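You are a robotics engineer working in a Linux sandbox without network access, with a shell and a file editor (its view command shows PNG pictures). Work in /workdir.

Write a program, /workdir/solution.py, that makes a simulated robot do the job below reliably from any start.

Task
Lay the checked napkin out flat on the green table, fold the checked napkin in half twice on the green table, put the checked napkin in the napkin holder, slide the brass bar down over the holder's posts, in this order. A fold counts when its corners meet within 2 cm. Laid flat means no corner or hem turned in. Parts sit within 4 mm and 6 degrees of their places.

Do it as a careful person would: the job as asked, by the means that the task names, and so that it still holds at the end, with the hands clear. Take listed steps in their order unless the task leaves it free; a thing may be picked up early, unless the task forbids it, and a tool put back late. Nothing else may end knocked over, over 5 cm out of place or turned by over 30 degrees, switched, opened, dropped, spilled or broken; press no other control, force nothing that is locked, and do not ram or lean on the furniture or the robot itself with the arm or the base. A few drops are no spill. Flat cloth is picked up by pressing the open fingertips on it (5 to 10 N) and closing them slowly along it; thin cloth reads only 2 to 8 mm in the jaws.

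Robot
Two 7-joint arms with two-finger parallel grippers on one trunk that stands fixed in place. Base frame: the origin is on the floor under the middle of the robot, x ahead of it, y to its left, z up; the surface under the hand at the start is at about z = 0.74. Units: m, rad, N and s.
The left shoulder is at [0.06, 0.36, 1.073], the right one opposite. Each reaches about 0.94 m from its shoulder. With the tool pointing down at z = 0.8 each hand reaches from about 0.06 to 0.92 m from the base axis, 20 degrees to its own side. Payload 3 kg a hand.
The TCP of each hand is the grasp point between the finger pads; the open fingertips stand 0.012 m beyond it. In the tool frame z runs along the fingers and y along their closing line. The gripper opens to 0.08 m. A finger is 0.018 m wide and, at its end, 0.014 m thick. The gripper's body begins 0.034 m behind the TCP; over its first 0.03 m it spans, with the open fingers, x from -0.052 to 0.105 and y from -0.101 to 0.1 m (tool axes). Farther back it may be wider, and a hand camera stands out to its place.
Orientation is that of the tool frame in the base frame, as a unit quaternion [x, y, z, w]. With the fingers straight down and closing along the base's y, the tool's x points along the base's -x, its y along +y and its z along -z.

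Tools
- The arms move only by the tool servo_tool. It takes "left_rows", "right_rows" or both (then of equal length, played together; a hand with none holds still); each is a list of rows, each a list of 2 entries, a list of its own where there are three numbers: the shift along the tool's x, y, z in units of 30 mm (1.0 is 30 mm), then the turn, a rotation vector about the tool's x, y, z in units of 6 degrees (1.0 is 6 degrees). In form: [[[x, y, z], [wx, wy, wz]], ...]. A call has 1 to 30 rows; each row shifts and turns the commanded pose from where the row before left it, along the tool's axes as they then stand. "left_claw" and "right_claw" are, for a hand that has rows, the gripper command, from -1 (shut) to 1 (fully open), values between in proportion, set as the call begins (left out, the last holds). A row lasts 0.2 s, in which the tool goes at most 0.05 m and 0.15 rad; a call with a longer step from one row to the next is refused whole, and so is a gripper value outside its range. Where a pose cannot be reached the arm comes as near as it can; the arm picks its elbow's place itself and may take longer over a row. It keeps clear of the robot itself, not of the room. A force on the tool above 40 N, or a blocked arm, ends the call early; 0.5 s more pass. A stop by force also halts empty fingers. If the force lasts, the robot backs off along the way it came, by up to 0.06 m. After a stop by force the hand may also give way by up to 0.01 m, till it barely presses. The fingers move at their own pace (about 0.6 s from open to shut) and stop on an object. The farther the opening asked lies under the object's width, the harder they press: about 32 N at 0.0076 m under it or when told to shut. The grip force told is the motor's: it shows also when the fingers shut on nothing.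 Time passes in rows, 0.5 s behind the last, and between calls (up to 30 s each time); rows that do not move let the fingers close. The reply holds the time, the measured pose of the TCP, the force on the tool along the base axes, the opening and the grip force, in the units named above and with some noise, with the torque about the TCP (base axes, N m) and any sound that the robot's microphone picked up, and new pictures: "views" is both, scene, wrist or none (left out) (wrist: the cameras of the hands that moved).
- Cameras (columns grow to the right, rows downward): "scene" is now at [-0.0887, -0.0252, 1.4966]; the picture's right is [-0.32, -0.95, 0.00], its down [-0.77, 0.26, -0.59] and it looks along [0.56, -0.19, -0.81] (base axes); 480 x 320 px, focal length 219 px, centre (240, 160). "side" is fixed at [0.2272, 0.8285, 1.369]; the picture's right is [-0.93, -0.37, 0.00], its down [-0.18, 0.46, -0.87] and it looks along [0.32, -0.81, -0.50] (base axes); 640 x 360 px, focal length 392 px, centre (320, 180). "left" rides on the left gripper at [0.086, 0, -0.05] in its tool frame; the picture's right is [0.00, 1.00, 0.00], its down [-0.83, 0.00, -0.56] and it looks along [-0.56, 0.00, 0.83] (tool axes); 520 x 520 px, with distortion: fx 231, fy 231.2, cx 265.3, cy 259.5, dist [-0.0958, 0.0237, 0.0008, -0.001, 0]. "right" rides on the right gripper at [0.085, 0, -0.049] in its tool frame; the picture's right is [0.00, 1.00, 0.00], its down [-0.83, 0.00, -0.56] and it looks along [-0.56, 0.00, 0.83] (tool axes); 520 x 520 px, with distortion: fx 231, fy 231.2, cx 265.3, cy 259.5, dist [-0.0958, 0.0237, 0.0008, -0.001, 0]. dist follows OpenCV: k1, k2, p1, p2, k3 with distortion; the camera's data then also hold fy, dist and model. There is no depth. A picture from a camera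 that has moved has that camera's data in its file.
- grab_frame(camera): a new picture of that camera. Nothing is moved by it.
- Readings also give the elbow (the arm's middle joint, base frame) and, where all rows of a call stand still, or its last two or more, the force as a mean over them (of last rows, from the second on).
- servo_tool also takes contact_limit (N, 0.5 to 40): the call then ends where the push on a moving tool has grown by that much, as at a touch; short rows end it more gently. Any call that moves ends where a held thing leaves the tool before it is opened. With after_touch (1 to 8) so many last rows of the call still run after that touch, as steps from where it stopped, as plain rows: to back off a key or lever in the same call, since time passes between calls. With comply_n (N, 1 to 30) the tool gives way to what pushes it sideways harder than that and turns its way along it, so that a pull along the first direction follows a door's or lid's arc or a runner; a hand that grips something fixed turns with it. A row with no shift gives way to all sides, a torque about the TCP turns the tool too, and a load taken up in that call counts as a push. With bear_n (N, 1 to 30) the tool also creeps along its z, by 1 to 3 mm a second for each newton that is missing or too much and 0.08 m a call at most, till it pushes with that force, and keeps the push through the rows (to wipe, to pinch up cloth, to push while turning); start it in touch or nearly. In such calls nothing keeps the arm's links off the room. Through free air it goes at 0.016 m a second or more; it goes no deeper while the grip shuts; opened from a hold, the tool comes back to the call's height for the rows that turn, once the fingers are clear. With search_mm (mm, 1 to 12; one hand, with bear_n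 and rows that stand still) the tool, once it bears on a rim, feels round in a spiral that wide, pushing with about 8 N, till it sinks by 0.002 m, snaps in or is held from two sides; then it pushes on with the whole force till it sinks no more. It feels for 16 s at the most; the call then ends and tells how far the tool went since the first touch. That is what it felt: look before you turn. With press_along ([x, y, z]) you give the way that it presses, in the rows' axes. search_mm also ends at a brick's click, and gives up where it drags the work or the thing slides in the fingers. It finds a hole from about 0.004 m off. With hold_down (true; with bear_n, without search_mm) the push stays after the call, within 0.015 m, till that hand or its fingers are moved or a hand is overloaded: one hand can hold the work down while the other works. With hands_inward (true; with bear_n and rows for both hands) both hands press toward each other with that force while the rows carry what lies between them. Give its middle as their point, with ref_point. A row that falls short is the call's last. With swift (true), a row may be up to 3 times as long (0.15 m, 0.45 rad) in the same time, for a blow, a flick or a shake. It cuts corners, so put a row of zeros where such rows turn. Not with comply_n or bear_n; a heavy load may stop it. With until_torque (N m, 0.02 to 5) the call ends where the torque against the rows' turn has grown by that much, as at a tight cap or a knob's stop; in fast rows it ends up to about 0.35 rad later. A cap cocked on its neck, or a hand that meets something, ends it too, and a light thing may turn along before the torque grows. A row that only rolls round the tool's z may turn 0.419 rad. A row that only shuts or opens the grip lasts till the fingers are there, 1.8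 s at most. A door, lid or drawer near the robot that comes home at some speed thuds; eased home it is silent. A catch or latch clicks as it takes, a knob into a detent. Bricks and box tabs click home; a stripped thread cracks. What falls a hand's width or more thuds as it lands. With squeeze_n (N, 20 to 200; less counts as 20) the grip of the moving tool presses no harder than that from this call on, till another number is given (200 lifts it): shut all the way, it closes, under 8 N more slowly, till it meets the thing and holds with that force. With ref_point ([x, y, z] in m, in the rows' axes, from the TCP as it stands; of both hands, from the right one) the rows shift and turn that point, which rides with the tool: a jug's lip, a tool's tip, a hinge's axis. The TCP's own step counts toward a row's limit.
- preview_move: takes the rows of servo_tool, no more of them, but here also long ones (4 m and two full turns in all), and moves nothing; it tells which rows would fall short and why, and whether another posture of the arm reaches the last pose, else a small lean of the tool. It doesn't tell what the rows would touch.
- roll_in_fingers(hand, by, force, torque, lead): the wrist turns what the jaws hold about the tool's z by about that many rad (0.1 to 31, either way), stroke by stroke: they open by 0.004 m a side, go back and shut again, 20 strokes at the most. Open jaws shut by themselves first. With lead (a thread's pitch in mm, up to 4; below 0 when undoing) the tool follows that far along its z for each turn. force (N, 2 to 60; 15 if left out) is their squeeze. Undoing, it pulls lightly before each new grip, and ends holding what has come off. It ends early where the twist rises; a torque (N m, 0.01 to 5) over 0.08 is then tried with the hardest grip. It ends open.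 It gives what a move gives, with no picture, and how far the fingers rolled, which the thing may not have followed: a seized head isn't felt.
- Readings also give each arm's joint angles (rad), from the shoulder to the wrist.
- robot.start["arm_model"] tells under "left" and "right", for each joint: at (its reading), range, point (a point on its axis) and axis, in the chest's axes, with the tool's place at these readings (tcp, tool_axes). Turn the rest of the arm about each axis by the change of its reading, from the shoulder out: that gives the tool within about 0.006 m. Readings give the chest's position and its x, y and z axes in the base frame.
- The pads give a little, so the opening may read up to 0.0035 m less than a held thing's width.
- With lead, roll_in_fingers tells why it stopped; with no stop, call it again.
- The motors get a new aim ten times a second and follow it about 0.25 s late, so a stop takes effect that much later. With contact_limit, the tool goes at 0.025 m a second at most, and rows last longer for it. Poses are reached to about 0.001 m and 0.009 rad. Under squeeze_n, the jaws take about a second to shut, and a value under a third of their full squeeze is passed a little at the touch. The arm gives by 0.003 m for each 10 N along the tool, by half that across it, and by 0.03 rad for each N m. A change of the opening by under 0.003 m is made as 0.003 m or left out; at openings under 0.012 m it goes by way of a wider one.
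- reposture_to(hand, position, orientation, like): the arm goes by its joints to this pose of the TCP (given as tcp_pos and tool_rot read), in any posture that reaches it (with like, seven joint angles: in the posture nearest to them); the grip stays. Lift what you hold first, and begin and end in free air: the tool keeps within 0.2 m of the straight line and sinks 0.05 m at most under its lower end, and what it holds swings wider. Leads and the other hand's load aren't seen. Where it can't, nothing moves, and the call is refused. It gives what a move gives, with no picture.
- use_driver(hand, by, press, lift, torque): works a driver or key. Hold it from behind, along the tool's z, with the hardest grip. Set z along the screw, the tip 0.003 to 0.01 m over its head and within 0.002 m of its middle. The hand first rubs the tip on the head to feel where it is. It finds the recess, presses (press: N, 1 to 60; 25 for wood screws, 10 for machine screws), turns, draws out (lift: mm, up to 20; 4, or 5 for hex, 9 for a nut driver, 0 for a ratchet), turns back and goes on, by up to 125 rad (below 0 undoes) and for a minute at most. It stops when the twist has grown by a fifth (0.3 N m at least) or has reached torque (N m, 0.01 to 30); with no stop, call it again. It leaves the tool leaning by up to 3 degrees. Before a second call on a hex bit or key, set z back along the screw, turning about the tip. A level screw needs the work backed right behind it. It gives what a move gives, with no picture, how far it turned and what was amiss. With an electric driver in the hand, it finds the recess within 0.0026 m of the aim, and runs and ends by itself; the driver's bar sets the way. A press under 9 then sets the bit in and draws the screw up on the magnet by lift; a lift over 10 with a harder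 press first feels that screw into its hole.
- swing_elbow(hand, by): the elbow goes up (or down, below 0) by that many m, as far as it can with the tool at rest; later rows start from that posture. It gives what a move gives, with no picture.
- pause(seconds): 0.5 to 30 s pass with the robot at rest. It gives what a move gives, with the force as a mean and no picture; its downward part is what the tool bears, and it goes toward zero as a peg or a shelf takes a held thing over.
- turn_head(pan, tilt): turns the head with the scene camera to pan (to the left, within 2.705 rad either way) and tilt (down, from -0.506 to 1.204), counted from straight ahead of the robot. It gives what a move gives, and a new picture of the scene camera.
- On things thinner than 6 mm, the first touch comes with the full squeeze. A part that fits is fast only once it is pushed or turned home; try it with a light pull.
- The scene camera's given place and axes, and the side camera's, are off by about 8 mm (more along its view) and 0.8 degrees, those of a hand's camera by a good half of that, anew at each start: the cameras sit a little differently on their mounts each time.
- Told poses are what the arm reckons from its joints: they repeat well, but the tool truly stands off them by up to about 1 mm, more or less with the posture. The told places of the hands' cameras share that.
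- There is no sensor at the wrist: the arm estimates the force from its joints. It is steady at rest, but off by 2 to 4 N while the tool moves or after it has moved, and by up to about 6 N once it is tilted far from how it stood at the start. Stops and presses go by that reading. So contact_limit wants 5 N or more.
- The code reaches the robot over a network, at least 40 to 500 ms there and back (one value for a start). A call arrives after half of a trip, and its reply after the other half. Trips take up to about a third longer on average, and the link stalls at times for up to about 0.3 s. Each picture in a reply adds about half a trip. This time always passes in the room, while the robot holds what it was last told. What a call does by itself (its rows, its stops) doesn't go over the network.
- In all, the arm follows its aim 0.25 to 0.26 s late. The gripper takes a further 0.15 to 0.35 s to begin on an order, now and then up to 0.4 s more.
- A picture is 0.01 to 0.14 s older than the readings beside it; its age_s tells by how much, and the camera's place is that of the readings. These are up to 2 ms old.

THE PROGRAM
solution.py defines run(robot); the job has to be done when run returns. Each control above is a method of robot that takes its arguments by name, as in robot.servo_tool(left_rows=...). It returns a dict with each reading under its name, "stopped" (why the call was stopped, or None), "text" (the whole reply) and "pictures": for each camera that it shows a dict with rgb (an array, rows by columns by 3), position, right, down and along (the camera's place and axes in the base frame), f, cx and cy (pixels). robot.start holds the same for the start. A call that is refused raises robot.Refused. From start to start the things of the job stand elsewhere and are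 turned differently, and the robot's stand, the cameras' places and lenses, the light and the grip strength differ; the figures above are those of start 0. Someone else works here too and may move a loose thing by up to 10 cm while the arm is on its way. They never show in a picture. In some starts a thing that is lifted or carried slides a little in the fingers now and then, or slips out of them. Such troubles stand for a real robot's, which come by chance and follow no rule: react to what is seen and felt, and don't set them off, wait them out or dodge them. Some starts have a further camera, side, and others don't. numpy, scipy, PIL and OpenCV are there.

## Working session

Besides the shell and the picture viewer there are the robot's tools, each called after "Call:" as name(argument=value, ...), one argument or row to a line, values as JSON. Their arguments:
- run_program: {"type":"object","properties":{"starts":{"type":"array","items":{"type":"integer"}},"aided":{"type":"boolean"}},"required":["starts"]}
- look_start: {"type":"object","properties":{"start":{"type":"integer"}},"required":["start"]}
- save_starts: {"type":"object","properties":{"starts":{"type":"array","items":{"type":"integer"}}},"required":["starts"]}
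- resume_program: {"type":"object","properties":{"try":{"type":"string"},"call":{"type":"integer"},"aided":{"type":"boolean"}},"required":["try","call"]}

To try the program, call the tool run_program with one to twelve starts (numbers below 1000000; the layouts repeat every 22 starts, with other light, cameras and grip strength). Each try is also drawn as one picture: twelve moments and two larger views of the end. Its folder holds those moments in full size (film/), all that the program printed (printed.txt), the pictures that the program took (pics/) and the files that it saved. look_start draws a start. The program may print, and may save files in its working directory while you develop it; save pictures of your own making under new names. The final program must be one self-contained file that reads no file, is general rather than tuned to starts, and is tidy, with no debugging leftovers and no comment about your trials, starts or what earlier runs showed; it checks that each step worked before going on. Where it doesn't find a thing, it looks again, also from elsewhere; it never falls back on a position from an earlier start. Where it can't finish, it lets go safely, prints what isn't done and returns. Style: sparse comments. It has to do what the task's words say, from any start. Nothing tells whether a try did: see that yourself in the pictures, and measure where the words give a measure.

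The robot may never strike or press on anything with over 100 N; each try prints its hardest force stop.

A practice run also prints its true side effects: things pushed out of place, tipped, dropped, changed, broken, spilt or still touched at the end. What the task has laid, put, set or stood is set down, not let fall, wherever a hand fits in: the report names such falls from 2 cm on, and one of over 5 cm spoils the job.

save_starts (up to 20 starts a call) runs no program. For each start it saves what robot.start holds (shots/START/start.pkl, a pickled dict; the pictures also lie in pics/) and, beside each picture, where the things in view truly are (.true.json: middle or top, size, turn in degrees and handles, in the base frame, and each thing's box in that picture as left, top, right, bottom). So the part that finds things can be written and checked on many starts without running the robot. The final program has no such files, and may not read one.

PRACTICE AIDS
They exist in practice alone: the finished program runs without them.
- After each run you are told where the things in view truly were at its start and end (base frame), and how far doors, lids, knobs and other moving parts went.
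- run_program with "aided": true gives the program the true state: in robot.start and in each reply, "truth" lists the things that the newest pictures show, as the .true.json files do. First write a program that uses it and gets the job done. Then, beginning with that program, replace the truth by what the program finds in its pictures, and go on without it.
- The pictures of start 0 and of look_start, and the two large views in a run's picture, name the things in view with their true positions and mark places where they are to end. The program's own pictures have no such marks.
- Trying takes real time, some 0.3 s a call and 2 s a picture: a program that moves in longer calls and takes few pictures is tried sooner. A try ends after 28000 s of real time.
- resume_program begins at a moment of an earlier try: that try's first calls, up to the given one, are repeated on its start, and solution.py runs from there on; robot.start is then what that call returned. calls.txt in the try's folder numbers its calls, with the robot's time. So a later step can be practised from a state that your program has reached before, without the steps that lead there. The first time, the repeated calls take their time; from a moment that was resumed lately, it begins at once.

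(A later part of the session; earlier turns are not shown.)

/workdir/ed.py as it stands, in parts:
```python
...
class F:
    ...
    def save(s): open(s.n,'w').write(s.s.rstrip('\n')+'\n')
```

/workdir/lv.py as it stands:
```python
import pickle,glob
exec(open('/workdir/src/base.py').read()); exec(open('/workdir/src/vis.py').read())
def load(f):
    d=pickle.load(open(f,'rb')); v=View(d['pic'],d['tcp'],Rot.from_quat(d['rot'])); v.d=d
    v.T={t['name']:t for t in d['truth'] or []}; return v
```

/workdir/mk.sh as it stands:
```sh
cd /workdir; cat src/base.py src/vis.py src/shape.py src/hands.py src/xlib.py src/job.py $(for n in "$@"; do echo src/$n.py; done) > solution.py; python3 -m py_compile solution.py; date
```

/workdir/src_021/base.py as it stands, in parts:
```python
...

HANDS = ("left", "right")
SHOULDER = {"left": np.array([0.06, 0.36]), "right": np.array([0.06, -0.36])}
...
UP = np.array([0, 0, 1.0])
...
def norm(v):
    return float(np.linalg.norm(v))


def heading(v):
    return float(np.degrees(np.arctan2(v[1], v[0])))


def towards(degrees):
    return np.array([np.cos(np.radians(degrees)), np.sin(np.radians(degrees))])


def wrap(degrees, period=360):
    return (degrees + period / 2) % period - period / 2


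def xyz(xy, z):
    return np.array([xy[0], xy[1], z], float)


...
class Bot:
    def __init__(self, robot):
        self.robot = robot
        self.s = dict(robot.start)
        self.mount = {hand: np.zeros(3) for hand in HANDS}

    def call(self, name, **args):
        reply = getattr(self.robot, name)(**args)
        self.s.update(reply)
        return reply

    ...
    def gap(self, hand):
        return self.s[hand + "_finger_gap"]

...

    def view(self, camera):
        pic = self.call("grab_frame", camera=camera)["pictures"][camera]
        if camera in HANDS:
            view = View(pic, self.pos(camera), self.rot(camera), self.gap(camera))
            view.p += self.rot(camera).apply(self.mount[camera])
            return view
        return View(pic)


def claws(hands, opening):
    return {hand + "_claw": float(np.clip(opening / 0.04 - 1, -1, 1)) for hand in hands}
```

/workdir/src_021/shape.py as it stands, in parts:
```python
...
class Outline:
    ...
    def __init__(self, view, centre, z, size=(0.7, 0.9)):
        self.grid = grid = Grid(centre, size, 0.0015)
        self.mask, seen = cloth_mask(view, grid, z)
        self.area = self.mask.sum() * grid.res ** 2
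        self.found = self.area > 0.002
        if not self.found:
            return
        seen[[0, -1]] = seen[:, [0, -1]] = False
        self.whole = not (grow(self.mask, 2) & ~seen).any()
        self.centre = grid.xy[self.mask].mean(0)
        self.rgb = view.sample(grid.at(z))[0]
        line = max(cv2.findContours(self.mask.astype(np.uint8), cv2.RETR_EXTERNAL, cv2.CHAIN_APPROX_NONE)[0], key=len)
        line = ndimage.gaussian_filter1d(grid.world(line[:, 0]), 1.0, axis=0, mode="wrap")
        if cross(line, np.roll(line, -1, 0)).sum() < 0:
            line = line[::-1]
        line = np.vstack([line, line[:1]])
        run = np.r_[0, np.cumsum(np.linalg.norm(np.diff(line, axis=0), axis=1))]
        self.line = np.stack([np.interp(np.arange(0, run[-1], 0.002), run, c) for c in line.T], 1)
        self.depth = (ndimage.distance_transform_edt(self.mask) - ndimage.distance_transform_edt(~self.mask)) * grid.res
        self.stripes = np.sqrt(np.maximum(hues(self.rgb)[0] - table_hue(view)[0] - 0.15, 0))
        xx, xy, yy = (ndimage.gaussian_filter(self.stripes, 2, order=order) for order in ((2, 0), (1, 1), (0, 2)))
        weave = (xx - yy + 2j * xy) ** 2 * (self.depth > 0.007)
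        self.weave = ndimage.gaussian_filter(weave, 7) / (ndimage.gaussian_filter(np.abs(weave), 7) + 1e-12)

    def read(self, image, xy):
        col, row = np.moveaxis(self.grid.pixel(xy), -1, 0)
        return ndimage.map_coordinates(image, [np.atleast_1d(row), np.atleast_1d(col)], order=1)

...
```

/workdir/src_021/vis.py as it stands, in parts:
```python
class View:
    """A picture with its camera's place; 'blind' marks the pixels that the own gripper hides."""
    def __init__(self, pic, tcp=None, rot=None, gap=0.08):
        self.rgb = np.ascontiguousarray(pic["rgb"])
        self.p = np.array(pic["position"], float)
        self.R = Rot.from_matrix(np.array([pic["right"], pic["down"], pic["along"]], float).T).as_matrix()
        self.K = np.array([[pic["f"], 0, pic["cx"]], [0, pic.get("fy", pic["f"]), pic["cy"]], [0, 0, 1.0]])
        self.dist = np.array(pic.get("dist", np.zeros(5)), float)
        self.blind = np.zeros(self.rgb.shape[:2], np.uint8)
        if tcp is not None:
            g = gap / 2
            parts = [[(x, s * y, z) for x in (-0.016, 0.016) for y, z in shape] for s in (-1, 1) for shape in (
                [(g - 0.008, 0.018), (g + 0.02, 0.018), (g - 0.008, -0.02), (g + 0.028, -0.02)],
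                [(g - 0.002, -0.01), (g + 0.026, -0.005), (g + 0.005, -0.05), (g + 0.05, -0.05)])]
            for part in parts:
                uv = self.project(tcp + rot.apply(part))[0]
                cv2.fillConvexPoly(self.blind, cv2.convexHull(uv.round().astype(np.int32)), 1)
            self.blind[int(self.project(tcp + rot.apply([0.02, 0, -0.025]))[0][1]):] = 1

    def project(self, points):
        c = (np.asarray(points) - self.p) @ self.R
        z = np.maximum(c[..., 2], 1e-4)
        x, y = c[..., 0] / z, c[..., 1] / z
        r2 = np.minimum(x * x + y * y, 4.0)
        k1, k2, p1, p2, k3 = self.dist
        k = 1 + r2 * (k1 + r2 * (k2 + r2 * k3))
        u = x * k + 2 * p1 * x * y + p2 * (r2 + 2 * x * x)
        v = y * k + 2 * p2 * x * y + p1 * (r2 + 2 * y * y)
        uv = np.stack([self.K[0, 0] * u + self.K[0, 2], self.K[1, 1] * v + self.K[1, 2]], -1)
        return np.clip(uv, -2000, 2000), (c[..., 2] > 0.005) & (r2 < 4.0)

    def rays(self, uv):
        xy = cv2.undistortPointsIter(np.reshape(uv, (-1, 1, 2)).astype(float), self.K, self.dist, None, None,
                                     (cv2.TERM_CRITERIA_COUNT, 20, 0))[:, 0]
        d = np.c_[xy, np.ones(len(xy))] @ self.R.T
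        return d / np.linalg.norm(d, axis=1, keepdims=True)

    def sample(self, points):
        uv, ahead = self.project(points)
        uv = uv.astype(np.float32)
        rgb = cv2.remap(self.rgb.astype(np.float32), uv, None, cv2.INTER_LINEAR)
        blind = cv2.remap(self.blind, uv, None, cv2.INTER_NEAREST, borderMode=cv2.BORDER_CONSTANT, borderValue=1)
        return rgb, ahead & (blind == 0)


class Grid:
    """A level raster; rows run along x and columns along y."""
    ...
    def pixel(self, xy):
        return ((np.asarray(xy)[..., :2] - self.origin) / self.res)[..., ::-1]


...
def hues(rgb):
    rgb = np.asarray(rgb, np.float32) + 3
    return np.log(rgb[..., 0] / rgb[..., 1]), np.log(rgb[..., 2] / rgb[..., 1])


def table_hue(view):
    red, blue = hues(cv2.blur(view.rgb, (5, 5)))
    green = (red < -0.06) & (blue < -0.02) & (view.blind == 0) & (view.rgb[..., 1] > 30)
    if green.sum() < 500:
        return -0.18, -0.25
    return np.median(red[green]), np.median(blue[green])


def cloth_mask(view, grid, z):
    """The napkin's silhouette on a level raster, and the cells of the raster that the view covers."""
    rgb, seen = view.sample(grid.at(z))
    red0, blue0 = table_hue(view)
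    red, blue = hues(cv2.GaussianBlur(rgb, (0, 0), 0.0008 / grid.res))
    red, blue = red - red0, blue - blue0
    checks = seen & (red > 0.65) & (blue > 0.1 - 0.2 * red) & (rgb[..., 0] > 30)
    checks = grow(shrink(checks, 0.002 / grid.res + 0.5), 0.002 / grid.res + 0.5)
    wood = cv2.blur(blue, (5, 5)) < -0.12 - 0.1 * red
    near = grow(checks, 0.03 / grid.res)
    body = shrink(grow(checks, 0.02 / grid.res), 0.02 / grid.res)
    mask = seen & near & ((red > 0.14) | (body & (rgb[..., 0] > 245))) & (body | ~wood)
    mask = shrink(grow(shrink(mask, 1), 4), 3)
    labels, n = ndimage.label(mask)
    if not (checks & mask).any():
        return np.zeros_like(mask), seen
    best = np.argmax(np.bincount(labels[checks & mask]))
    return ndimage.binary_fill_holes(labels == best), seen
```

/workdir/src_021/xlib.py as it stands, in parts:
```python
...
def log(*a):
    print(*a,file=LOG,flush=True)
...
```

View /workdir/v/a.png

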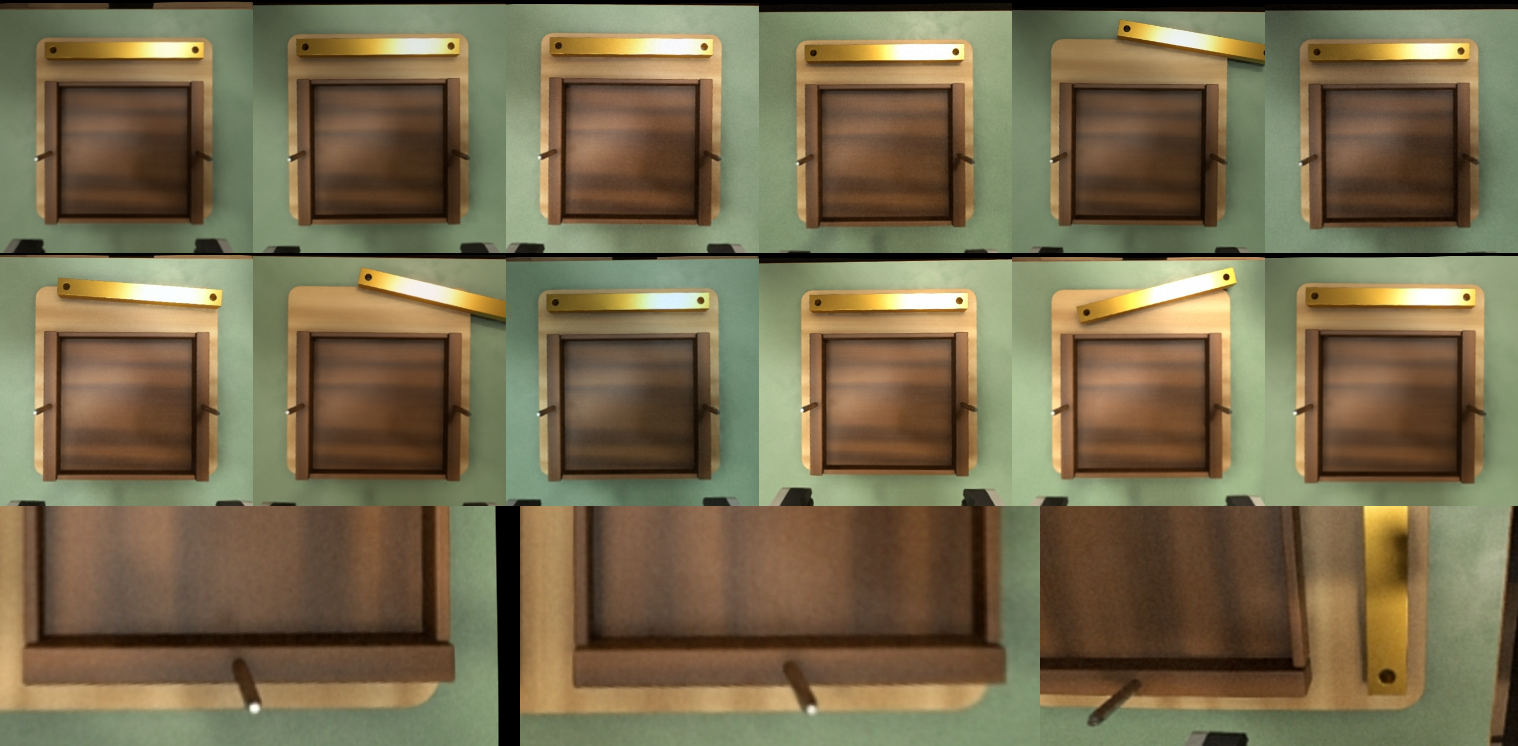

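```bash
cd /workdir && python3 - <<'EOF'
exec(open('/workdir/lv.py').read())
rows=[]
for s in range(12):
    v=load(f'runs/044_start{s}/v02.pkl'); h=np.array(v.T['napkin holder']['centre']); r0,b0=table_hue(v)
    red,blue=hues(cv2.blur(v.rgb,(5,5))); green=(red<-.06)&(blue<-.02)&(v.blind==0)&(v.rgb[...,1]>30); G=np.median(v.rgb[...,1][green])
    def at(x,y,z):
        p=np.stack(np.broadcast_arrays(x,y,z),-1)[None]; c=v.sample(p)[0][0]; r,b=hues(c); return np.c_[r-r0,b-b0,c[:,1]/G]
    f=lambda a:'%.2f..%.2f %.2f..%.2f %.2f..%.2f'%tuple(np.percentile(a,[3,97],axis=0).T.ravel())
    t=np.linspace(-.09,.09,50); bar=v.T['brass bar']; bp=np.array(bar['centre']); d=towards(bar['yaw'])
    print(s,'G',G,'| rail',f(np.r_[at(h[0]+t,h[1]+.114,.774),at(h[0]+t,h[1]-.114,.774)]),'| maple',f(at(h[0]-.128,h[1]+t,.75)),'| bar',f(at(bp[0]+t*d[0],bp[1]+t*d[1],.764)))
EOF
```

```text
0 G 124.0 | rail 0.38..0.55 -0.39..0.00 0.32..0.69 | maple 0.33..0.37 -0.15..-0.09 0.83..1.12 | bar 0.13..0.43 -0.77..0.13 0.70..2.05
1 G 134.0 | rail 0.39..0.56 -0.39..-0.01 0.24..0.65 | maple 0.30..0.35 -0.15..-0.08 0.76..1.08 | bar 0.11..0.43 -0.80..0.24 0.64..1.73
2 G 161.0 | rail 0.38..0.53 -0.35..-0.04 0.29..0.70 | maple 0.28..0.32 -0.15..-0.06 0.84..1.13 | bar 0.10..0.39 -0.78..0.22 0.79..1.57
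3 G 144.0 | rail 0.38..0.55 -0.32..0.01 0.35..0.75 | maple 0.32..0.37 -0.17..-0.08 0.90..1.21 | bar 0.12..0.41 -0.70..0.27 0.76..1.77
4 G 128.0 | rail 0.38..0.56 -0.37..0.01 0.32..0.68 | maple 0.33..0.38 -0.18..-0.11 0.86..1.14 | bar 0.13..0.33 -0.60..0.21 0.90..1.91
5 G 140.0 | rail 0.40..0.59 -0.38..-0.01 0.26..0.64 | maple 0.33..0.39 -0.18..-0.09 0.68..1.03 | bar 0.14..0.43 -0.80..0.15 0.61..1.82
6 G 165.0 | rail 0.37..0.55 -0.34..-0.02 0.23..0.71 | maple 0.29..0.33 -0.15..-0.07 0.92..1.18 | bar 0.11..0.38 -0.75..0.22 0.87..1.55
7 G 127.0 | rail 0.40..0.56 -0.32..-0.02 0.28..0.67 | maple 0.31..0.33 -0.14..-0.09 1.03..1.19 | bar 0.11..0.42 -0.81..0.29 0.99..1.92
8 G 142.0 | rail 0.40..0.54 -0.31..-0.05 0.32..0.74 | maple 0.31..0.36 -0.15..-0.08 0.78..1.07 | bar 0.10..0.43 -0.77..0.24 0.67..1.72
9 G 178.0 | rail 0.28..0.54 -0.34..-0.05 0.22..1.11 | maple 0.31..0.33 -0.17..-0.09 0.82..1.05 | bar 0.10..0.41 -0.79..0.27 0.66..1.43
10 G 174.0 | rail 0.38..0.55 -0.34..-0.01 0.24..0.68 | maple 0.31..0.37 -0.14..-0.09 0.51..1.20 | bar 0.12..0.42 -0.73..0.27 0.86..1.47
11 G 158.0 | rail 0.41..0.56 -0.41..-0.06 0.20..0.71 | maple 0.28..0.33 -0.14..-0.06 0.78..1.13 | bar 0.10..0.41 -0.77..0.27 0.70..1.61
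```

```bash
cd /workdir && python3 - <<'EOF'
s=open('src/vis.py').read()
s=s.replace('''        self.rgb = np.ascontiguousarray(pic["rgb"])
        self.p = np.array(pic["position"], float)
        self.R = Rot.from_matrix(np.array([pic["right"], pic["down"], pic["along"]], float).T).as_matrix()
''','''        self.rgb = np.array(pic["rgb"], np.float32)
        self.told = np.array(pic["position"], float), Rot.from_matrix(np.array([pic["right"], pic["down"], pic["along"]], float).T)
        self.adjust(np.zeros(6))
''')
s=s.replace('''    def project(self, points):''','''    def adjust(self, mount):
        """Puts the camera off its told place by a shift and a turn in its own axes."""
        p, rot = self.told
        self.p, self.R = p + rot.apply(mount[:3]), (rot * Rot.from_rotvec(mount[3:])).as_matrix()
        return self

    def project(self, points):''')
s=s.replace("cv2.remap(self.rgb.astype(np.float32), uv","cv2.remap(self.rgb, uv")
i=s.index('    def rays('); k=s.index('    def sample(')
s=s[:i]+s[k:]
i=s.index('def table_hue'); k=s.index('def cloth_mask')
s=s[:i]+'''def is_green(rgb):
    red, blue = hues(rgb)
    return (red < -0.06) & (blue < -0.02) & (rgb[..., 1] > 30)


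def table_colour(view):
    rgb = cv2.blur(view.rgb, (5, 5))
    green = is_green(rgb) & (view.blind == 0)
    return np.median(rgb[green], axis=0) if green.sum() > 500 else np.array([120.0, 145.0, 112.0])


def tints(view, rgb):
    """How much redder, bluer and brighter than the table these colours are."""
    table = table_colour(view)
    return hues(rgb)[0] - hues(table)[0], hues(rgb)[1] - hues(table)[1], rgb[..., 1] / table[1]


'''+s[k:]
s=s.replace('''    red0, blue0 = table_hue(view)
    red, blue = hues(cv2.GaussianBlur(rgb, (0, 0), 0.0008 / grid.res))
    red, blue = red - red0, blue - blue0
''','''    red, blue, _ = tints(view, cv2.GaussianBlur(rgb, (0, 0), 0.0008 / grid.res))
''')
open('src/vis.py','w').write(s)
s=open('src/shape.py').read()
s=s.replace("hues(self.rgb)[0] - table_hue(view)[0] - 0.15","tints(view, self.rgb)[0] - 0.15")
open('src/shape.py','w').write(s)
s=open('src/base.py').read()
s=s.replace("self.mount = {hand: np.zeros(3) for hand in HANDS}","self.mount = {hand: np.zeros(6) for hand in HANDS}")
i=s.index('    def view(self, camera)'); k=s.index('def claws')
s=s[:i]+'''    def view(self, hand):
        pic = self.call("grab_frame", camera=hand)["pictures"][hand]
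        return View(pic, self.pos(hand), self.rot(hand), self.gap(hand)).adjust(self.mount[hand])


'''+s[k:]
open('src/base.py','w').write(s)
EOF
cat > src/parts.py <<'EOF'


RIM, FLOOR, BAR_TOP = TABLE + 0.034, TABLE + 0.016, TABLE + 0.024
POST, POST_TOP = 0.114, TABLE + 0.078


class Part:
    """The edges of a rigid thing's top face: a rectangle with its length along x, and round holes on that axis."""

    def __init__(self, length, width, holes=()):
        self.size = np.array([length, width])
        edges = [((s * length / 2, y), (s, 0)) for s in (-1, 1) for y in np.linspace(-0.45, 0.45, int(width / 0.005)) * width]
        edges += [((x, s * width / 2), (0, s)) for s in (-1, 1) for x in np.linspace(-0.48, 0.48, int(length / 0.005)) * length]
        edges += [((x, 0) + 0.005 * towards(a), towards(a)) for x in holes for a in range(0, 360, 20)]
        self.points, self.normals = np.pad(np.array(edges), ((0, 0), (0, 0), (0, 1))).transpose(1, 0, 2)

    def search(self, likeness, grid):
        """The place and heading at which the rectangle covers the likeness best, and a score of up to 1."""
        x, y = (np.indices((81, 81)) - 40) * grid.res
        best = (0, None, None)
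        for angle in range(0, 180, 3):
            c, s = towards(angle)
            out = np.maximum(abs(c * x + s * y) - self.size[0] / 2, abs(c * y - s * x) - self.size[1] / 2)
            within, around = (out < 0) & (out > -0.013), (out > 0) & (out < 0.012)
            score = cv2.filter2D(likeness, -1, within / within.sum() - around / around.sum(), borderType=cv2.BORDER_CONSTANT)
            if score.max() > best[0]:
                best = score.max(), grid.xy.reshape(-1, 2)[score.argmax()], angle
        return best

    def steps(self, view, pos, rot, reach):
        """Probes across the edges with the part at this pose, and how fast the colour changes at each probe."""
        offsets = np.linspace(-reach, reach, 2 * int(reach / 0.0002) + 1)
        probes = pos + (self.points + offsets[:, None, None] * self.normals) @ rot.as_matrix().T
        rgb, seen = view.sample(probes)
        change = np.linalg.norm(ndimage.gaussian_filter1d(np.log(rgb + 15), 2.5, axis=0, order=1), axis=2)
        return probes, change * seen.all(0) * (1 - 0.6 * (offsets[:, None] / reach) ** 2)

    def sight(self, view, pos, rot, reach):
        """Rays in the camera's axes to the edges found near the part's own, and their weights."""
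        probes, change = self.steps(view, pos, rot, reach)
        return (probes[change.argmax(0), np.arange(len(self.points))] - view.p) @ view.R, np.minimum(change.max(0) / 0.025, 1)

    def misses(self, view, sighting, pos, rot):
        rays, camera = rot.inv().apply(sighting[0] @ view.R.T), rot.inv().apply(view.p - pos)
        return sighting[1] * ((camera - rays * camera[2] / rays[:, 2:] - self.points) * self.normals).sum(1)

    def fit(self, view, pos, rot, slack, reaches=(0.008, 0.004, 0.002)):
        """Refines a pose; slack tells how far it may be off in each of its own shifts and turns."""
        def pose(x):
            return pos + rot.apply((x * slack)[:3]), rot * Rot.from_rotvec((x * slack)[3:])
        x = np.zeros(6)
        for reach in reaches:
            sighting = self.sight(view, *pose(x), reach)
            x = optimize.least_squares(lambda x: np.r_[self.misses(view, sighting, *pose(x)) * 5 / reach, 0.3 * x], x, loss="cauchy").x
        return pose(x) + ((abs(self.misses(view, sighting, *pose(x))) < 0.001) & (sighting[1] > 0.6),)


HOLDER, BAR = Part(0.25, 0.226), Part(0.258, 0.026, (-POST, POST))
LYING = np.array([0.01, 0.01, 0.005, 0.005, 0.005, 0.1])


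def find_holder(view):
    grid = Grid(view.p, 0.9, 0.004)
    rgb, seen = view.sample(grid.at(RIM))
    red, _, light = tints(view, rgb)
    score, xy, angle = HOLDER.search(seen * np.clip((red - 0.28) / 0.1, 0, 1) * np.clip((1 - light) / 0.3, 0, 1), grid)
    print(' h%.2f'%score,end='')  #dev
    if score > 0.4:
        pos, rot, agrees = HOLDER.fit(view, xyz(xy, RIM), Rot.from_euler("z", angle, degrees=True), LYING)
        print(' %.2f'%agrees.mean(),end='')  #dev
        if agrees.mean() > 0.5:
            return pos, rot


def find_bar(view, z=BAR_TOP):
    grid = Grid(view.p, 0.7, 0.0035)
    rgb, seen = view.sample(grid.at(z))
    red, blue, light = tints(view, rgb)
    brass = np.clip((-0.25 - blue) / 0.2, 0, 1) * (light > 0.35) * (red < 0.55) + np.clip((light - 1.2) / 0.2, 0, 1)
    score, xy, angle = BAR.search(seen * np.minimum(brass, 1), grid)
    print(' b%.2f'%score,end='')  #dev
    if score > 0.3:
        pos, rot, agrees = BAR.fit(view, xyz(xy, z), Rot.from_euler("z", angle, degrees=True), LYING * [1, 1, 0.2, 1, 1, 1])
        print(' %.2f'%agrees.mean(),end='')  #dev
        if agrees.mean() > 0.6:
            return pos, rot


def find_mount(views):
    """How the camera sits off its told place, from views of the holder with the hand turned differently."""
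    found = [(view, find_holder(view.adjust(np.zeros(6)))) for view in views]
    sightings = [(view, HOLDER.sight(view, *pose, 0.002)) for view, pose in found if pose]
    if len(sightings) < 3:
        return None
    pos, rot = next(pose for _, pose in found if pose)

    def misses(x):
        pose = pos + xyz(x[6:8], 0), rot * Rot.from_rotvec(x[8] * UP)
        return np.concatenate([HOLDER.misses(view.adjust(x[:6]), sighting, *pose) / 0.0005 for view, sighting in sightings] + [x[:6] / 0.004])
    return optimize.least_squares(misses, np.zeros(9), loss="soft_l1", x_scale=0.005).x[:6]
EOF
sed -i 's/^HANDS = ("left", "right")/TABLE = 0.74\nHANDS = ("left", "right")/' src/base.py
cat >> lv.py <<'EOF'
exec(open('/workdir/src/parts.py').read())
np.set_printoptions(precision=1,suppress=True,linewidth=200)
def err(pose,t):
    if pose is None: return None
    return np.r_[(pose[0]-t['centre'])[:2]*1000,(pose[0][2]-.774)*1000,wrap(heading(pose[1].apply([1,0,0]))-t['yaw'],180)]
EOF
time python3 - <<'EOF'
exec(open('/workdir/lv.py').read())
for s in range(12):
    vs=[load(f'runs/044_start{s}/v0{i}.pkl') for i in range(4)]; T=vs[2].T
    m=find_mount(vs[:3]); print('\n',s,'mount',m[:3]*1000,np.degrees(m[3:])*10)
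    print('   H',[err(find_holder(v.adjust(m)),T['napkin holder']) for v in vs[:3]])
    print('   B',[err(find_bar(v.adjust(m)),T['brass bar']) for v in vs[2:]])
EOF
```

```text
 h0.57 0.78 h0.61 0.91 h0.57 0.74
 0 mount [27.4 12.8  6.2] [ 25.1 -56.5  86.3]
 h0.54 0.79 h0.63 0.91 h0.51 0.76   H [array([-27.7, -25.2, -10.5,  79.6]), array([-24.2,   4.7, -12.3,  79.8]), array([-21.1,  -5.7,  -8.9,  79. ])]
 b0.85 0.99 b0.83 0.88   B [array([  4.3,  30.9, -15.7,  -9.8]), array([-15.4,   0.8, -12.2, -10. ])]
 h0.63 0.79 h0.61 0.97 h0.67 0.89
 1 mount [ 0.2 -1.8 -1.1] [-3.6  0.6  4.7]
 h0.62 0.79 h0.67 0.97 h0.64 0.89   H [array([ 0.2, -0.2, -6.9, -0.1]), array([-0.7,  0.5, -8.2, -0. ]), array([ 0.1,  0.3, -7.2,  0. ])]
 b0.90 0.96 b0.94 0.95   B [array([  0.2,   1.4, -11.8,   0.6]), array([ -1.7,   0.3, -13.7,  -0.2])]
 h0.62 0.80 h0.66 0.97 h0.68 0.81
 2 mount [3.3 0.6 0.2] [0.6 1.6 1.4]
 h0.61 0.85 h0.64 0.98 h0.68 0.80   H [array([ 0.2,  1. , -6.9, -0.4]), array([-0.1,  1.4, -8.3, -0.5]), array([ 0.5,  1. , -7.6, -0.6])]
 b0.83 0.97 b0.87 0.95   B [array([  0.1,   4.1, -11.9,   0.2]), array([ -0.5,   0.9, -13.1,  -0.7])]
 h0.57 0.69 h0.66 0.98 h0.58 0.68
 3 mount [  5.2 -22.5  -9.3] [-17.   -5.2  -2.8]
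 h0.58 0.69 h0.72 0.98 h0.68 0.90   H [array([-15.6,   6.8,  -7.5, -89.8]), array([ -2.1,  -3.9, -10.3,   0.4]), array([-8.9,  2.2, -9.4,  0.4])]
 b0.86 0.90 b0.86 0.72   B [array([-4.9,  4.8, -7.7,  0.2]), array([ -4.9, -12.1,  -7.3,   0.3])]
 h0.51 0.68 h0.58 0.46 h0.56 0.44Traceback (most recent call last):
  File "<stdin>", line 4, in <module>
TypeError: 'NoneType' object is not subscriptable

real	0m5.898s
user	0m5.959s
sys	0m0.107s
```

```bash
cd /workdir && time python3 - <<'EOF'
exec(open('/workdir/lv.py').read())
import copy
R90=Rot.from_euler('z',90,degrees=True)
def model(g):
    h=copy.deepcopy(HOLDER); e=h.normals[:,0]!=0; w=(~e)&(abs(h.points[:,0])<.1)
    h.points[e,0]=h.normals[e,0]*g[0]; h.points[~e,1]=h.normals[~e,1]*g[1]; return h,e,w
for s in (1,2,3,4,5,6,8,9,11):
    vs=[load(f'runs/044_start{s}/v0{i}.pkl') for i in range(4)]; T=vs[2].T; hp=xyz(T['napkin holder']['centre'],RIM); bp=xyz(T['brass bar']['centre'],BAR_TOP); br=Rot.from_euler('z',T['brass bar']['yaw'],degrees=True)
    S=[]
    for v in vs[:3]:
        p,r,_=HOLDER.fit(v,hp-.006*UP,R90,LYING,(.012,.008,.004,.002)); S.append(HOLDER.sight(v,p,r,.003))
    B=[]
    for v in vs[2:]:
        p,r,_=BAR.fit(v,bp,br,LYING,(.012,.008,.004,.002)); B.append(BAR.sight(v,p,r,.002))
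    def f(x):
        h,e,w=model(x[6:8]); out=[x[:6]/.004]
        for v,sg in zip(vs,S):
            v.adjust(x[:6]); out+=[h.misses(v,sg,hp+x[8]*UP,R90)[e]/.0005,h.misses(v,sg,hp+x[9]*UP,R90)[w]/.0005]
        for v,sg in zip(vs[2:],B):
            v.adjust(x[:6]); out.append(BAR.misses(v,sg,bp+xyz(x[10:12],x[13]),br*Rot.from_rotvec(x[12]*UP))/.0005)
        return np.concatenate(out)
    r=optimize.least_squares(f,np.r_[np.zeros(6),.125,.113,0,0,0,0,0,0],loss='cauchy',x_scale=.005); x=r.x
    print(s,x[:3]*1000,np.degrees(x[3:6])*10,'L W',x[6:8]*1000,'dz',x[8:10]*1000,'bar',x[[10,11,13]]*1000,'med',np.median(abs(r.fun)).round(2))
    if s==3:
        m=x[:6]; ims=[]
        for i in (0,1,2):
            v=vs[i].adjust(m); g=Grid(hp,(.3,.3),.0006); im=v.sample(g.at(RIM))[0].astype(np.uint8)
            for p in hp+R90.apply(HOLDER.points): cv2.circle(im,tuple(g.pixel(p).round().astype(int).tolist()),0,(0,255,255))
            ims.append(im)
        cv2.imwrite('v/a.png',np.hstack(ims)[:,:,::-1])
EOF
```

```text
1 [-1.8 -2.5 -5. ] [-6.9  3.9  5.6] L W [124.7 114.6] dz [-1.5 -9.3] bar [-0.7  0.1 -0.4] med 0.46
2 [ 3.  -2.4  3.2] [-3.2  3.3 -3.6] L W [121.3 114.2] dz [  0.9 -16.3] bar [-0.2  1.5 -7.1] med 0.55
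3 [-2.5 -8.4  1.9] [0.4 3.9 5.2] L W [121.3 105.2] dz [-8.1 -9. ] bar [ -1.    0.1 -13.4] med 0.54
4 [ -1.5   6.8 -31.3] [-4.7  1.8 -6.6] L W [125.  104.2] dz [18.7 36.9] bar [ 1.6  3.4 14. ] med 0.58
5 [ 1.8 -6.6  2.4] [1.5 1.5 4.5] L W [122.1 113.5] dz [ -7.8 -19.3] bar [  0.1   0.  -10.6] med 0.59
6 [-2.6 -2.4 10.2] [ 4.7  2.  -2.4] L W [124.3  99.5] dz [-10.6  18.2] bar [-0.3 -1.5 -9.5] med 0.5
8 [ 5.7 -1.1 -1.5] [-0.4 -1.7  5.8] L W [124.2 111. ] dz [-3.  -3.4] bar [ 1.1 -0.4 -2.9] med 0.4
9 [ 0.5  3.4 -8.8] [  2.4 -10.3   1.2] L W [123.9 115.9] dz [ -2.4 -15.5] bar [-1.4  0.8 -2.5] med 0.58
11 [-0.2  1.7 -4.5] [-1.2  4.9 -2. ] L W [126.5 105.5] dz [6.2 6. ] bar [ 0.7  0.1 12.6] med 0.54
real	0m3.000s
user	0m4.656s
sys	0m0.135s
```

View /workdir/v/a.png

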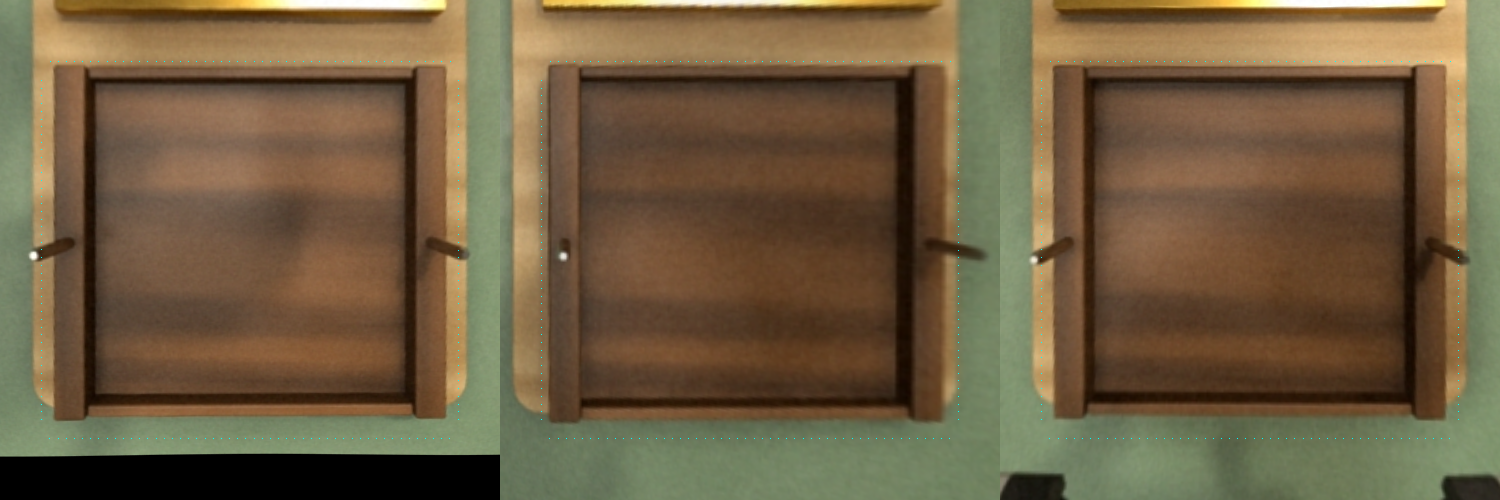

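```bash
cd /workdir && time python3 - <<'EOF'
exec(open('/workdir/lv.py').read())
import copy
R90=Rot.from_euler('z',90,degrees=True)
e=HOLDER.normals[:,0]!=0; w=(~e)&(abs(HOLDER.points[:,0])<.1)
def model(g):
    h=copy.copy(HOLDER); h.points=h.points.copy(); h.points[e,0]=h.normals[e,0]*g[0]; h.points[~e,1]=h.normals[~e,1]*g[1]; return h
D=[]
h0=model([.125,.1095])
for s in range(12):
    vs=[load(f'runs/044_start{s}/v0{i}.pkl') for i in range(4)]; T=vs[2].T; hp=xyz(T['napkin holder']['centre'],RIM); bp=xyz(T['brass bar']['centre'],BAR_TOP); br=Rot.from_euler('z',T['brass bar']['yaw'],degrees=True)
    S=[]
    for v in vs[:3]:
        p,r,a=h0.fit(v,hp,R90,LYING,(.012,.008,.004,.002)); S.append(h0.sight(v,p,r,.003))
    p,r,_=BAR.fit(vs[3],bp,br,LYING,(.012,.008,.004,.002)); B=BAR.sight(vs[3],p,r,.002)
    D.append((vs,hp,bp,br,S,B))
def f(x,g,d):
    vs,hp,bp,br,S,B=d; h=model(g); out=[x[:6]/.003]
    for v,sg in zip(vs,S):
        v.adjust(x[:6]); out+=[h.misses(v,sg,hp+g[2]*UP,R90)[e]/.0005,h.misses(v,sg,hp+g[3]*UP,R90)[w]/.0005]
    out.append(BAR.misses(vs[3].adjust(x[:6]),B,bp+xyz(x[6:8],0),br*Rot.from_rotvec(x[8]*UP))/.0005)
    return np.concatenate(out)
X=np.zeros((12,9))
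def F(z): return np.concatenate([f(z[4+9*i:13+9*i],z[:4],d) for i,d in enumerate(D)])
n=len(f(X[0],np.array([.125,.113,0,0]),D[0])); sp=np.zeros((12*n,112),bool); sp[:,:4]=1
for i in range(12): sp[i*n:(i+1)*n,4+9*i:13+9*i]=1
r=optimize.least_squares(F,np.r_[.125,.112,0,-.005,X.ravel()],loss='soft_l1',x_scale=.005,jac_sparsity=sp,tr_options=dict(atol=1e-10,btol=1e-10))
print(r.x[:4]*1000,np.median(abs(r.fun)))
for i in range(12): x=r.x[4+9*i:13+9*i]; print(i,x[:3]*1000,np.degrees(x[3:6])*10,x[6:8]*1000,np.median(abs(r.fun[i*n:(i+1)*n])).round(2))
np.save('mounts44.npy',r.x[4:].reshape(12,9)[:,:6])
EOF
```

```text
[120.9 109.8   5.7  -9.3] 1.2779340607219682
0 [16.1  5.8 -7.7] [  4.8 -21.5  -4.1] [-4.2  4.2] 1.38
1 [-0.8 -9.4 -6.6] [-14.8   4.5  -0. ] [-1.5 -3.1] 1.94
2 [12.8 -7.  -4. ] [ -9.6 -14.9  -8.7] [-2.9 -2.1] 1.74
3 [-1.1 -0.  -9.1] [3.4 2.4 3.7] [-1.8  2. ] 0.95
4 [-7.8  1.7 -9.4] [-0.9 14.4 -4.7] [2.9 2.7] 1.16
5 [11.9  0.6 -5.2] [  3.3 -16.8   1.3] [-3.1  1.8] 1.03
6 [-9.2  4.9  2.8] [ 5.9 16.7 -1.8] [1.3 3.1] 1.42
7 [-5.9  2.3  1. ] [-0.5 13.9 -5.1] [1.6 3. ] 0.96
8 [13.   5.7  0.6] [  5.6 -15.7   3.4] [-1.1  1.4] 1.03
9 [-7.6  3.7 -8.7] [-0.1  4.4  4.6] [0.7 0. ] 1.42
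10 [-13.8   3.8  -4.4] [ 1.7 16.3 10.2] [1.  4.7] 0.96
11 [  0.  -10.8   4.7] [-12.2   6.7  -6.3] [ 0.3 -3.6] 1.49
real	0m3.240s
user	0m3.202s
sys	0m0.207s
```

```bash
cd /workdir && cat > t1.py <<'EOF'
exec(open('/workdir/lv.py').read())
import copy
R90=Rot.from_euler('z',90,degrees=True)
e=HOLDER.normals[:,0]!=0; w=(~e)&(abs(HOLDER.points[:,0])<.1)
def model(g):
    h=copy.copy(HOLDER); h.points=h.points.copy(); h.points[e,0]=h.normals[e,0]*g[0]; h.points[~e,1]=h.normals[~e,1]*g[1]; return h
D=[]
h0=model([.125,.1095])
for s in range(12):
    vs=[load(f'runs/044_start{s}/v0{i}.pkl') for i in range(4)]; T=vs[2].T; hp=xyz(T['napkin holder']['centre'],RIM); bp=xyz(T['brass bar']['centre'],BAR_TOP); br=Rot.from_euler('z',T['brass bar']['yaw'],degrees=True)
    S=[]; o=[]
    for v in vs[:3]:
        p,r,a=h0.fit(v,hp,R90,LYING,(.012,.008,.004,.002)); S.append(h0.sight(v,p,r,.003)); o.append(np.r_[(p-hp)*1000,10*wrap(heading(r.apply([1,0,0]))-90,180),100*a.mean()].round())
    p,r,_=BAR.fit(vs[3],bp,br,LYING,(.012,.008,.004,.002)); B=BAR.sight(vs[3],p,r,.002)
    D.append((vs,hp,bp,br,S,B)); print(s,*o)
def f(x,g,d):
    vs,hp,bp,br,S,B=d; h=model(g); out=[x[:6]/.003]
    for v,sg in zip(vs,S):
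        v.adjust(x[:6]); out+=[h.misses(v,sg,hp+g[2]*UP,R90)[e]/.0005,h.misses(v,sg,hp+g[3]*UP,R90)[w]/.0005]
    out.append(BAR.misses(vs[3].adjust(x[:6]),B,bp+xyz(x[6:8],0),br*Rot.from_rotvec(x[8]*UP))/.0005)
    return np.concatenate(out)
def F(z): return np.concatenate([f(z[4+9*i:13+9*i],z[:4],d) for i,d in enumerate(D)])
n=len(f(np.zeros(9),np.array([.125,.113,0,0]),D[0]))
r=optimize.least_squares(lambda z:F(z/1000),np.r_[125,112,0,-5,np.zeros(108)],loss='soft_l1',max_nfev=25); r.x/=1000
print(r.x[:4]*1000,np.median(abs(r.fun)))
for i in range(12): x=r.x[4+9*i:13+9*i]; print(i,x[:3]*1000,np.degrees(x[3:6])*10,x[6:8]*1000,np.median(abs(r.fun[i*n:(i+1)*n])).round(2))
np.save('mounts44.npy',r.x[4:].reshape(12,9)[:,:6])
EOF
time python3 t1.py
```

```text
0 [  1.   5. -15.   0.  74.] [ -1.   5. -17.   0.  96.] [ -1.  -4. -16.  -0.  82.]
1 [-4.  1. -8.  3. 77.] [  3.  -1. -16.   3.  83.] [ 4. -0. -8.  5. 82.]
2 [-3.  5. -8. -6. 75.] [ 1.  1. -9. -5. 95.] [ 4. -3. -8. -5. 79.]
3 [ -5.   1. -14.   5.  72.] [  2.   9. -20.   1.  83.] [  4.  -0. -14.   4.  80.]
4 [  1.  -2. -15.  -4.  75.] [  2.   4. -22.  -7.  83.] [  3.   0. -16.  -4.  75.]
5 [ -2.   4. -11.   4.  74.] [ -0.   8. -12.   4.  96.] [  3.  -2. -12.   5.  79.]
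6 [ 3. -3. -4. -2. 75.] [  1.  -2. -10.  -4.  82.] [-2.  0. -4. -4. 76.]
7 [ 3. -1. -5. -6. 74.] [  3.  -2. -13.  -7.  83.] [-1. -1. -6. -7. 78.]
8 [ 4.  6. -7.  7. 73.] [ 3.  2. -9.  7. 95.] [-0. -6. -8.  5. 76.]
9 [  3.  -3. -16.   1.  73.] [ -3.   4. -17.   6.  94.] [  4.   5. -15.   2.  76.]
10 [  2.  -3. -11.   3.  75.] [ -0.   4. -11.   5.  94.] [ -1.   5. -11.   3.  82.]
11 [-2.  2.  3. -4. 78.] [ 6. -4. -4. -5. 84.] [ 4. -2.  4. -3. 76.]
[120.9 109.8   5.7  -9.3] 1.2779220737734402
0 [16.1  5.8 -7.7] [  4.8 -21.5  -4.1] [-4.2  4.2] 1.38
1 [-0.8 -9.4 -6.6] [-14.8   4.5  -0. ] [-1.5 -3.1] 1.94
2 [12.8 -7.  -4. ] [ -9.6 -14.9  -8.7] [-2.9 -2.1] 1.74
3 [-1.1 -0.  -9.1] [3.4 2.4 3.7] [-1.8  2. ] 0.95
4 [-7.8  1.7 -9.4] [-0.9 14.4 -4.7] [2.9 2.7] 1.16
5 [11.9  0.6 -5.2] [  3.3 -16.8   1.3] [-3.1  1.8] 1.03
6 [-9.2  4.9  2.8] [ 5.9 16.7 -1.8] [1.3 3.1] 1.42
7 [-5.9  2.3  1. ] [-0.5 13.9 -5.1] [1.6 3. ] 0.96
8 [13.   5.7  0.6] [  5.6 -15.7   3.4] [-1.1  1.4] 1.03
9 [-7.6  3.7 -8.7] [-0.1  4.4  4.6] [0.7 0. ] 1.42
10 [-13.8   3.8  -4.4] [ 1.7 16.3 10.2] [1.  4.7] 0.96
11 [  0.  -10.8   4.7] [-12.2   6.7  -6.3] [ 0.3 -3.6] 1.49
real	0m13.291s
user	0m17.407s
sys	0m0.276s
```

```bash
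cd /workdir && cat > t2.py <<'EOF'
src=open('t1.py').read(); exec(src[:src.index('def F(z)')].replace('; print(s,*o)','').replace('[.125,.1095]','[.1205,.1055]'))
def f2(x,g,d,k):
    vs,hp,bp,br,S,B=d; h=model(g); out=[x[:6]/.003]
    sc=lambda sg:(sg[0]*[1+k*x[9],1+k*x[9],1],sg[1])
    for v,sg in zip(vs,S):
        v.adjust(x[:6]); out+=[h.misses(v,sc(sg),hp+g[2]*UP,R90)[e]/.0005,h.misses(v,sc(sg),hp+g[3]*UP,R90)[w]/.0005]
    out.append(BAR.misses(vs[3].adjust(x[:6]),sc(B),bp+xyz(x[6:8],0),br*Rot.from_rotvec(x[8]*UP))/.0005)
    return out
for s in (0,1,2,3,6,8):
  for k in (0,1):
    r=optimize.least_squares(lambda z:np.concatenate(f2(z[4:]/1000,z[:4]/1000,D[s],k)+[(z[2:4]-[0,-4])/1]),np.r_[121,106,0,-4,np.zeros(10)],loss='cauchy'); x=r.x
    print(s,k,x[:4],x[4:7],np.degrees(x[7:10])/100,x[10:12],'f%.1f%%'%(x[13]/10),[np.median(abs(o)).round(1).item() for o in f2(x[4:]/1000,x[:4]/1000,D[s],k)[1:]])
ims=[]
for v,sg in zip(D[0][0],D[0][4]+[D[0][5]]):
    im=cv2.resize(v.rgb.astype(np.uint8),None,fx=2,fy=2,interpolation=cv2.INTER_CUBIC); uv=v.project(v.p+sg[0]@v.R.T)[0]*2+.5
    for p in uv: cv2.circle(im,tuple(p.round().astype(int).tolist()),1,(0,255,255),-1)
    c=uv.mean(0); ims.append(cv2.getRectSubPix(im,(520,620),tuple(c.tolist())))
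cv2.imwrite('v/a.png',np.hstack(ims[:3])[:,:,::-1])
EOF
time python3 t2.py
```

```text
0 0 [124.  104.2  -0.9   7. ] [  3.8   0.5 -11. ] [-0.3  0.3  1.5] [-0.8  0.7] f0.0% [0.7, 0.2, 0.2, 1.3, 0.6, 0.3, 0.6]
0 1 [123.2 104.2   0.2   6.7] [  3.8  -0.5 -14.2] [-2.1  0.2  1.5] [-0.8  0.4] f-1.4% [0.7, 0.2, 0.2, 0.9, 0.8, 0.4, 0.6]
1 0 [124.5 103.6  -0.7   9.6] [-1.1 -1.4 -5. ] [-5.7  2.7  5.3] [-1.2  0.6] f0.0% [0.3, 0.2, 0.4, 1.5, 0.4, 0.3, 0.8]
1 1 [123.5 103.5   0.4   9.2] [-1.3 -2.7 -8.6] [-7.9  3.   5.5] [-1.2  0.2] f-1.7% [0.3, 0.2, 0.3, 0.8, 0.4, 0.3, 0.8]
2 0 [122.8 103.4   3.9   9. ] [ 2.7 -0.2 -3.4] [-3.3  3.4 -2.8] [-0.2  1.6] f0.0% [3.4, 0.2, 0.2, 1.1, 1.6, 0.2, 0.8]
2 1 [121.1 103.3   6.6   8.1] [  3.1  -2.9 -10.3] [-8.   3.1 -3.7] [-0.5  0.8] f-3.2% [2.5, 0.1, 0.2, 0.6, 1.4, 0.2, 0.9]
3 0 [118.6 113.    1.9 -26. ] [-0.7 -5.1 -1.4] [-1.8  1.1  4.5] [-1.9 -1.6] f0.0% [0.5, 0.3, 16.2, 8.8, 0.4, 0.4, 0.8]
3 1 [124.8 113.   -1.9 -17.5] [-1.7  9.  29.4] [22.4  3.   5.4] [-1.5  4.3] f15.9% [0.6, 0.4, 19.0, 3.0, 0.4, 0.3, 0.7]
6 0 [124.6 108.   -0.4 -11. ] [-3.5 -0.8 -0.1] [-0.4  6.  -2.4] [-0.7  0.1] f0.0% [2.9, 6.4, 0.4, 1.3, 1.3, 6.1, 0.8]
6 1 [128.4 111.    0.3  -4. ] [-2.3 14.2 30.4] [21.9  5.  -2.1] [-0.9  7.8] f15.4% [4.0, 0.4, 0.3, 2.6, 0.3, 0.2, 0.6]
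8 0 [124.1 104.6  -0.6  -3.9] [ 6.2  0.4 -3.3] [ 0.4 -2.1  4.6] [ 0.7 -0. ] f0.0% [4.3, 0.3, 0.4, 0.6, 0.5, 6.9, 0.5]
8 1 [123.7 104.4  -0.   -3.9] [ 6.3 -0.  -5.3] [-0.4 -2.4  4.5] [ 0.7 -0.1] f-0.9% [4.3, 0.4, 0.4, 0.7, 0.5, 6.9, 0.5]
real	0m3.487s
user	0m3.505s
sys	0m0.176s
```

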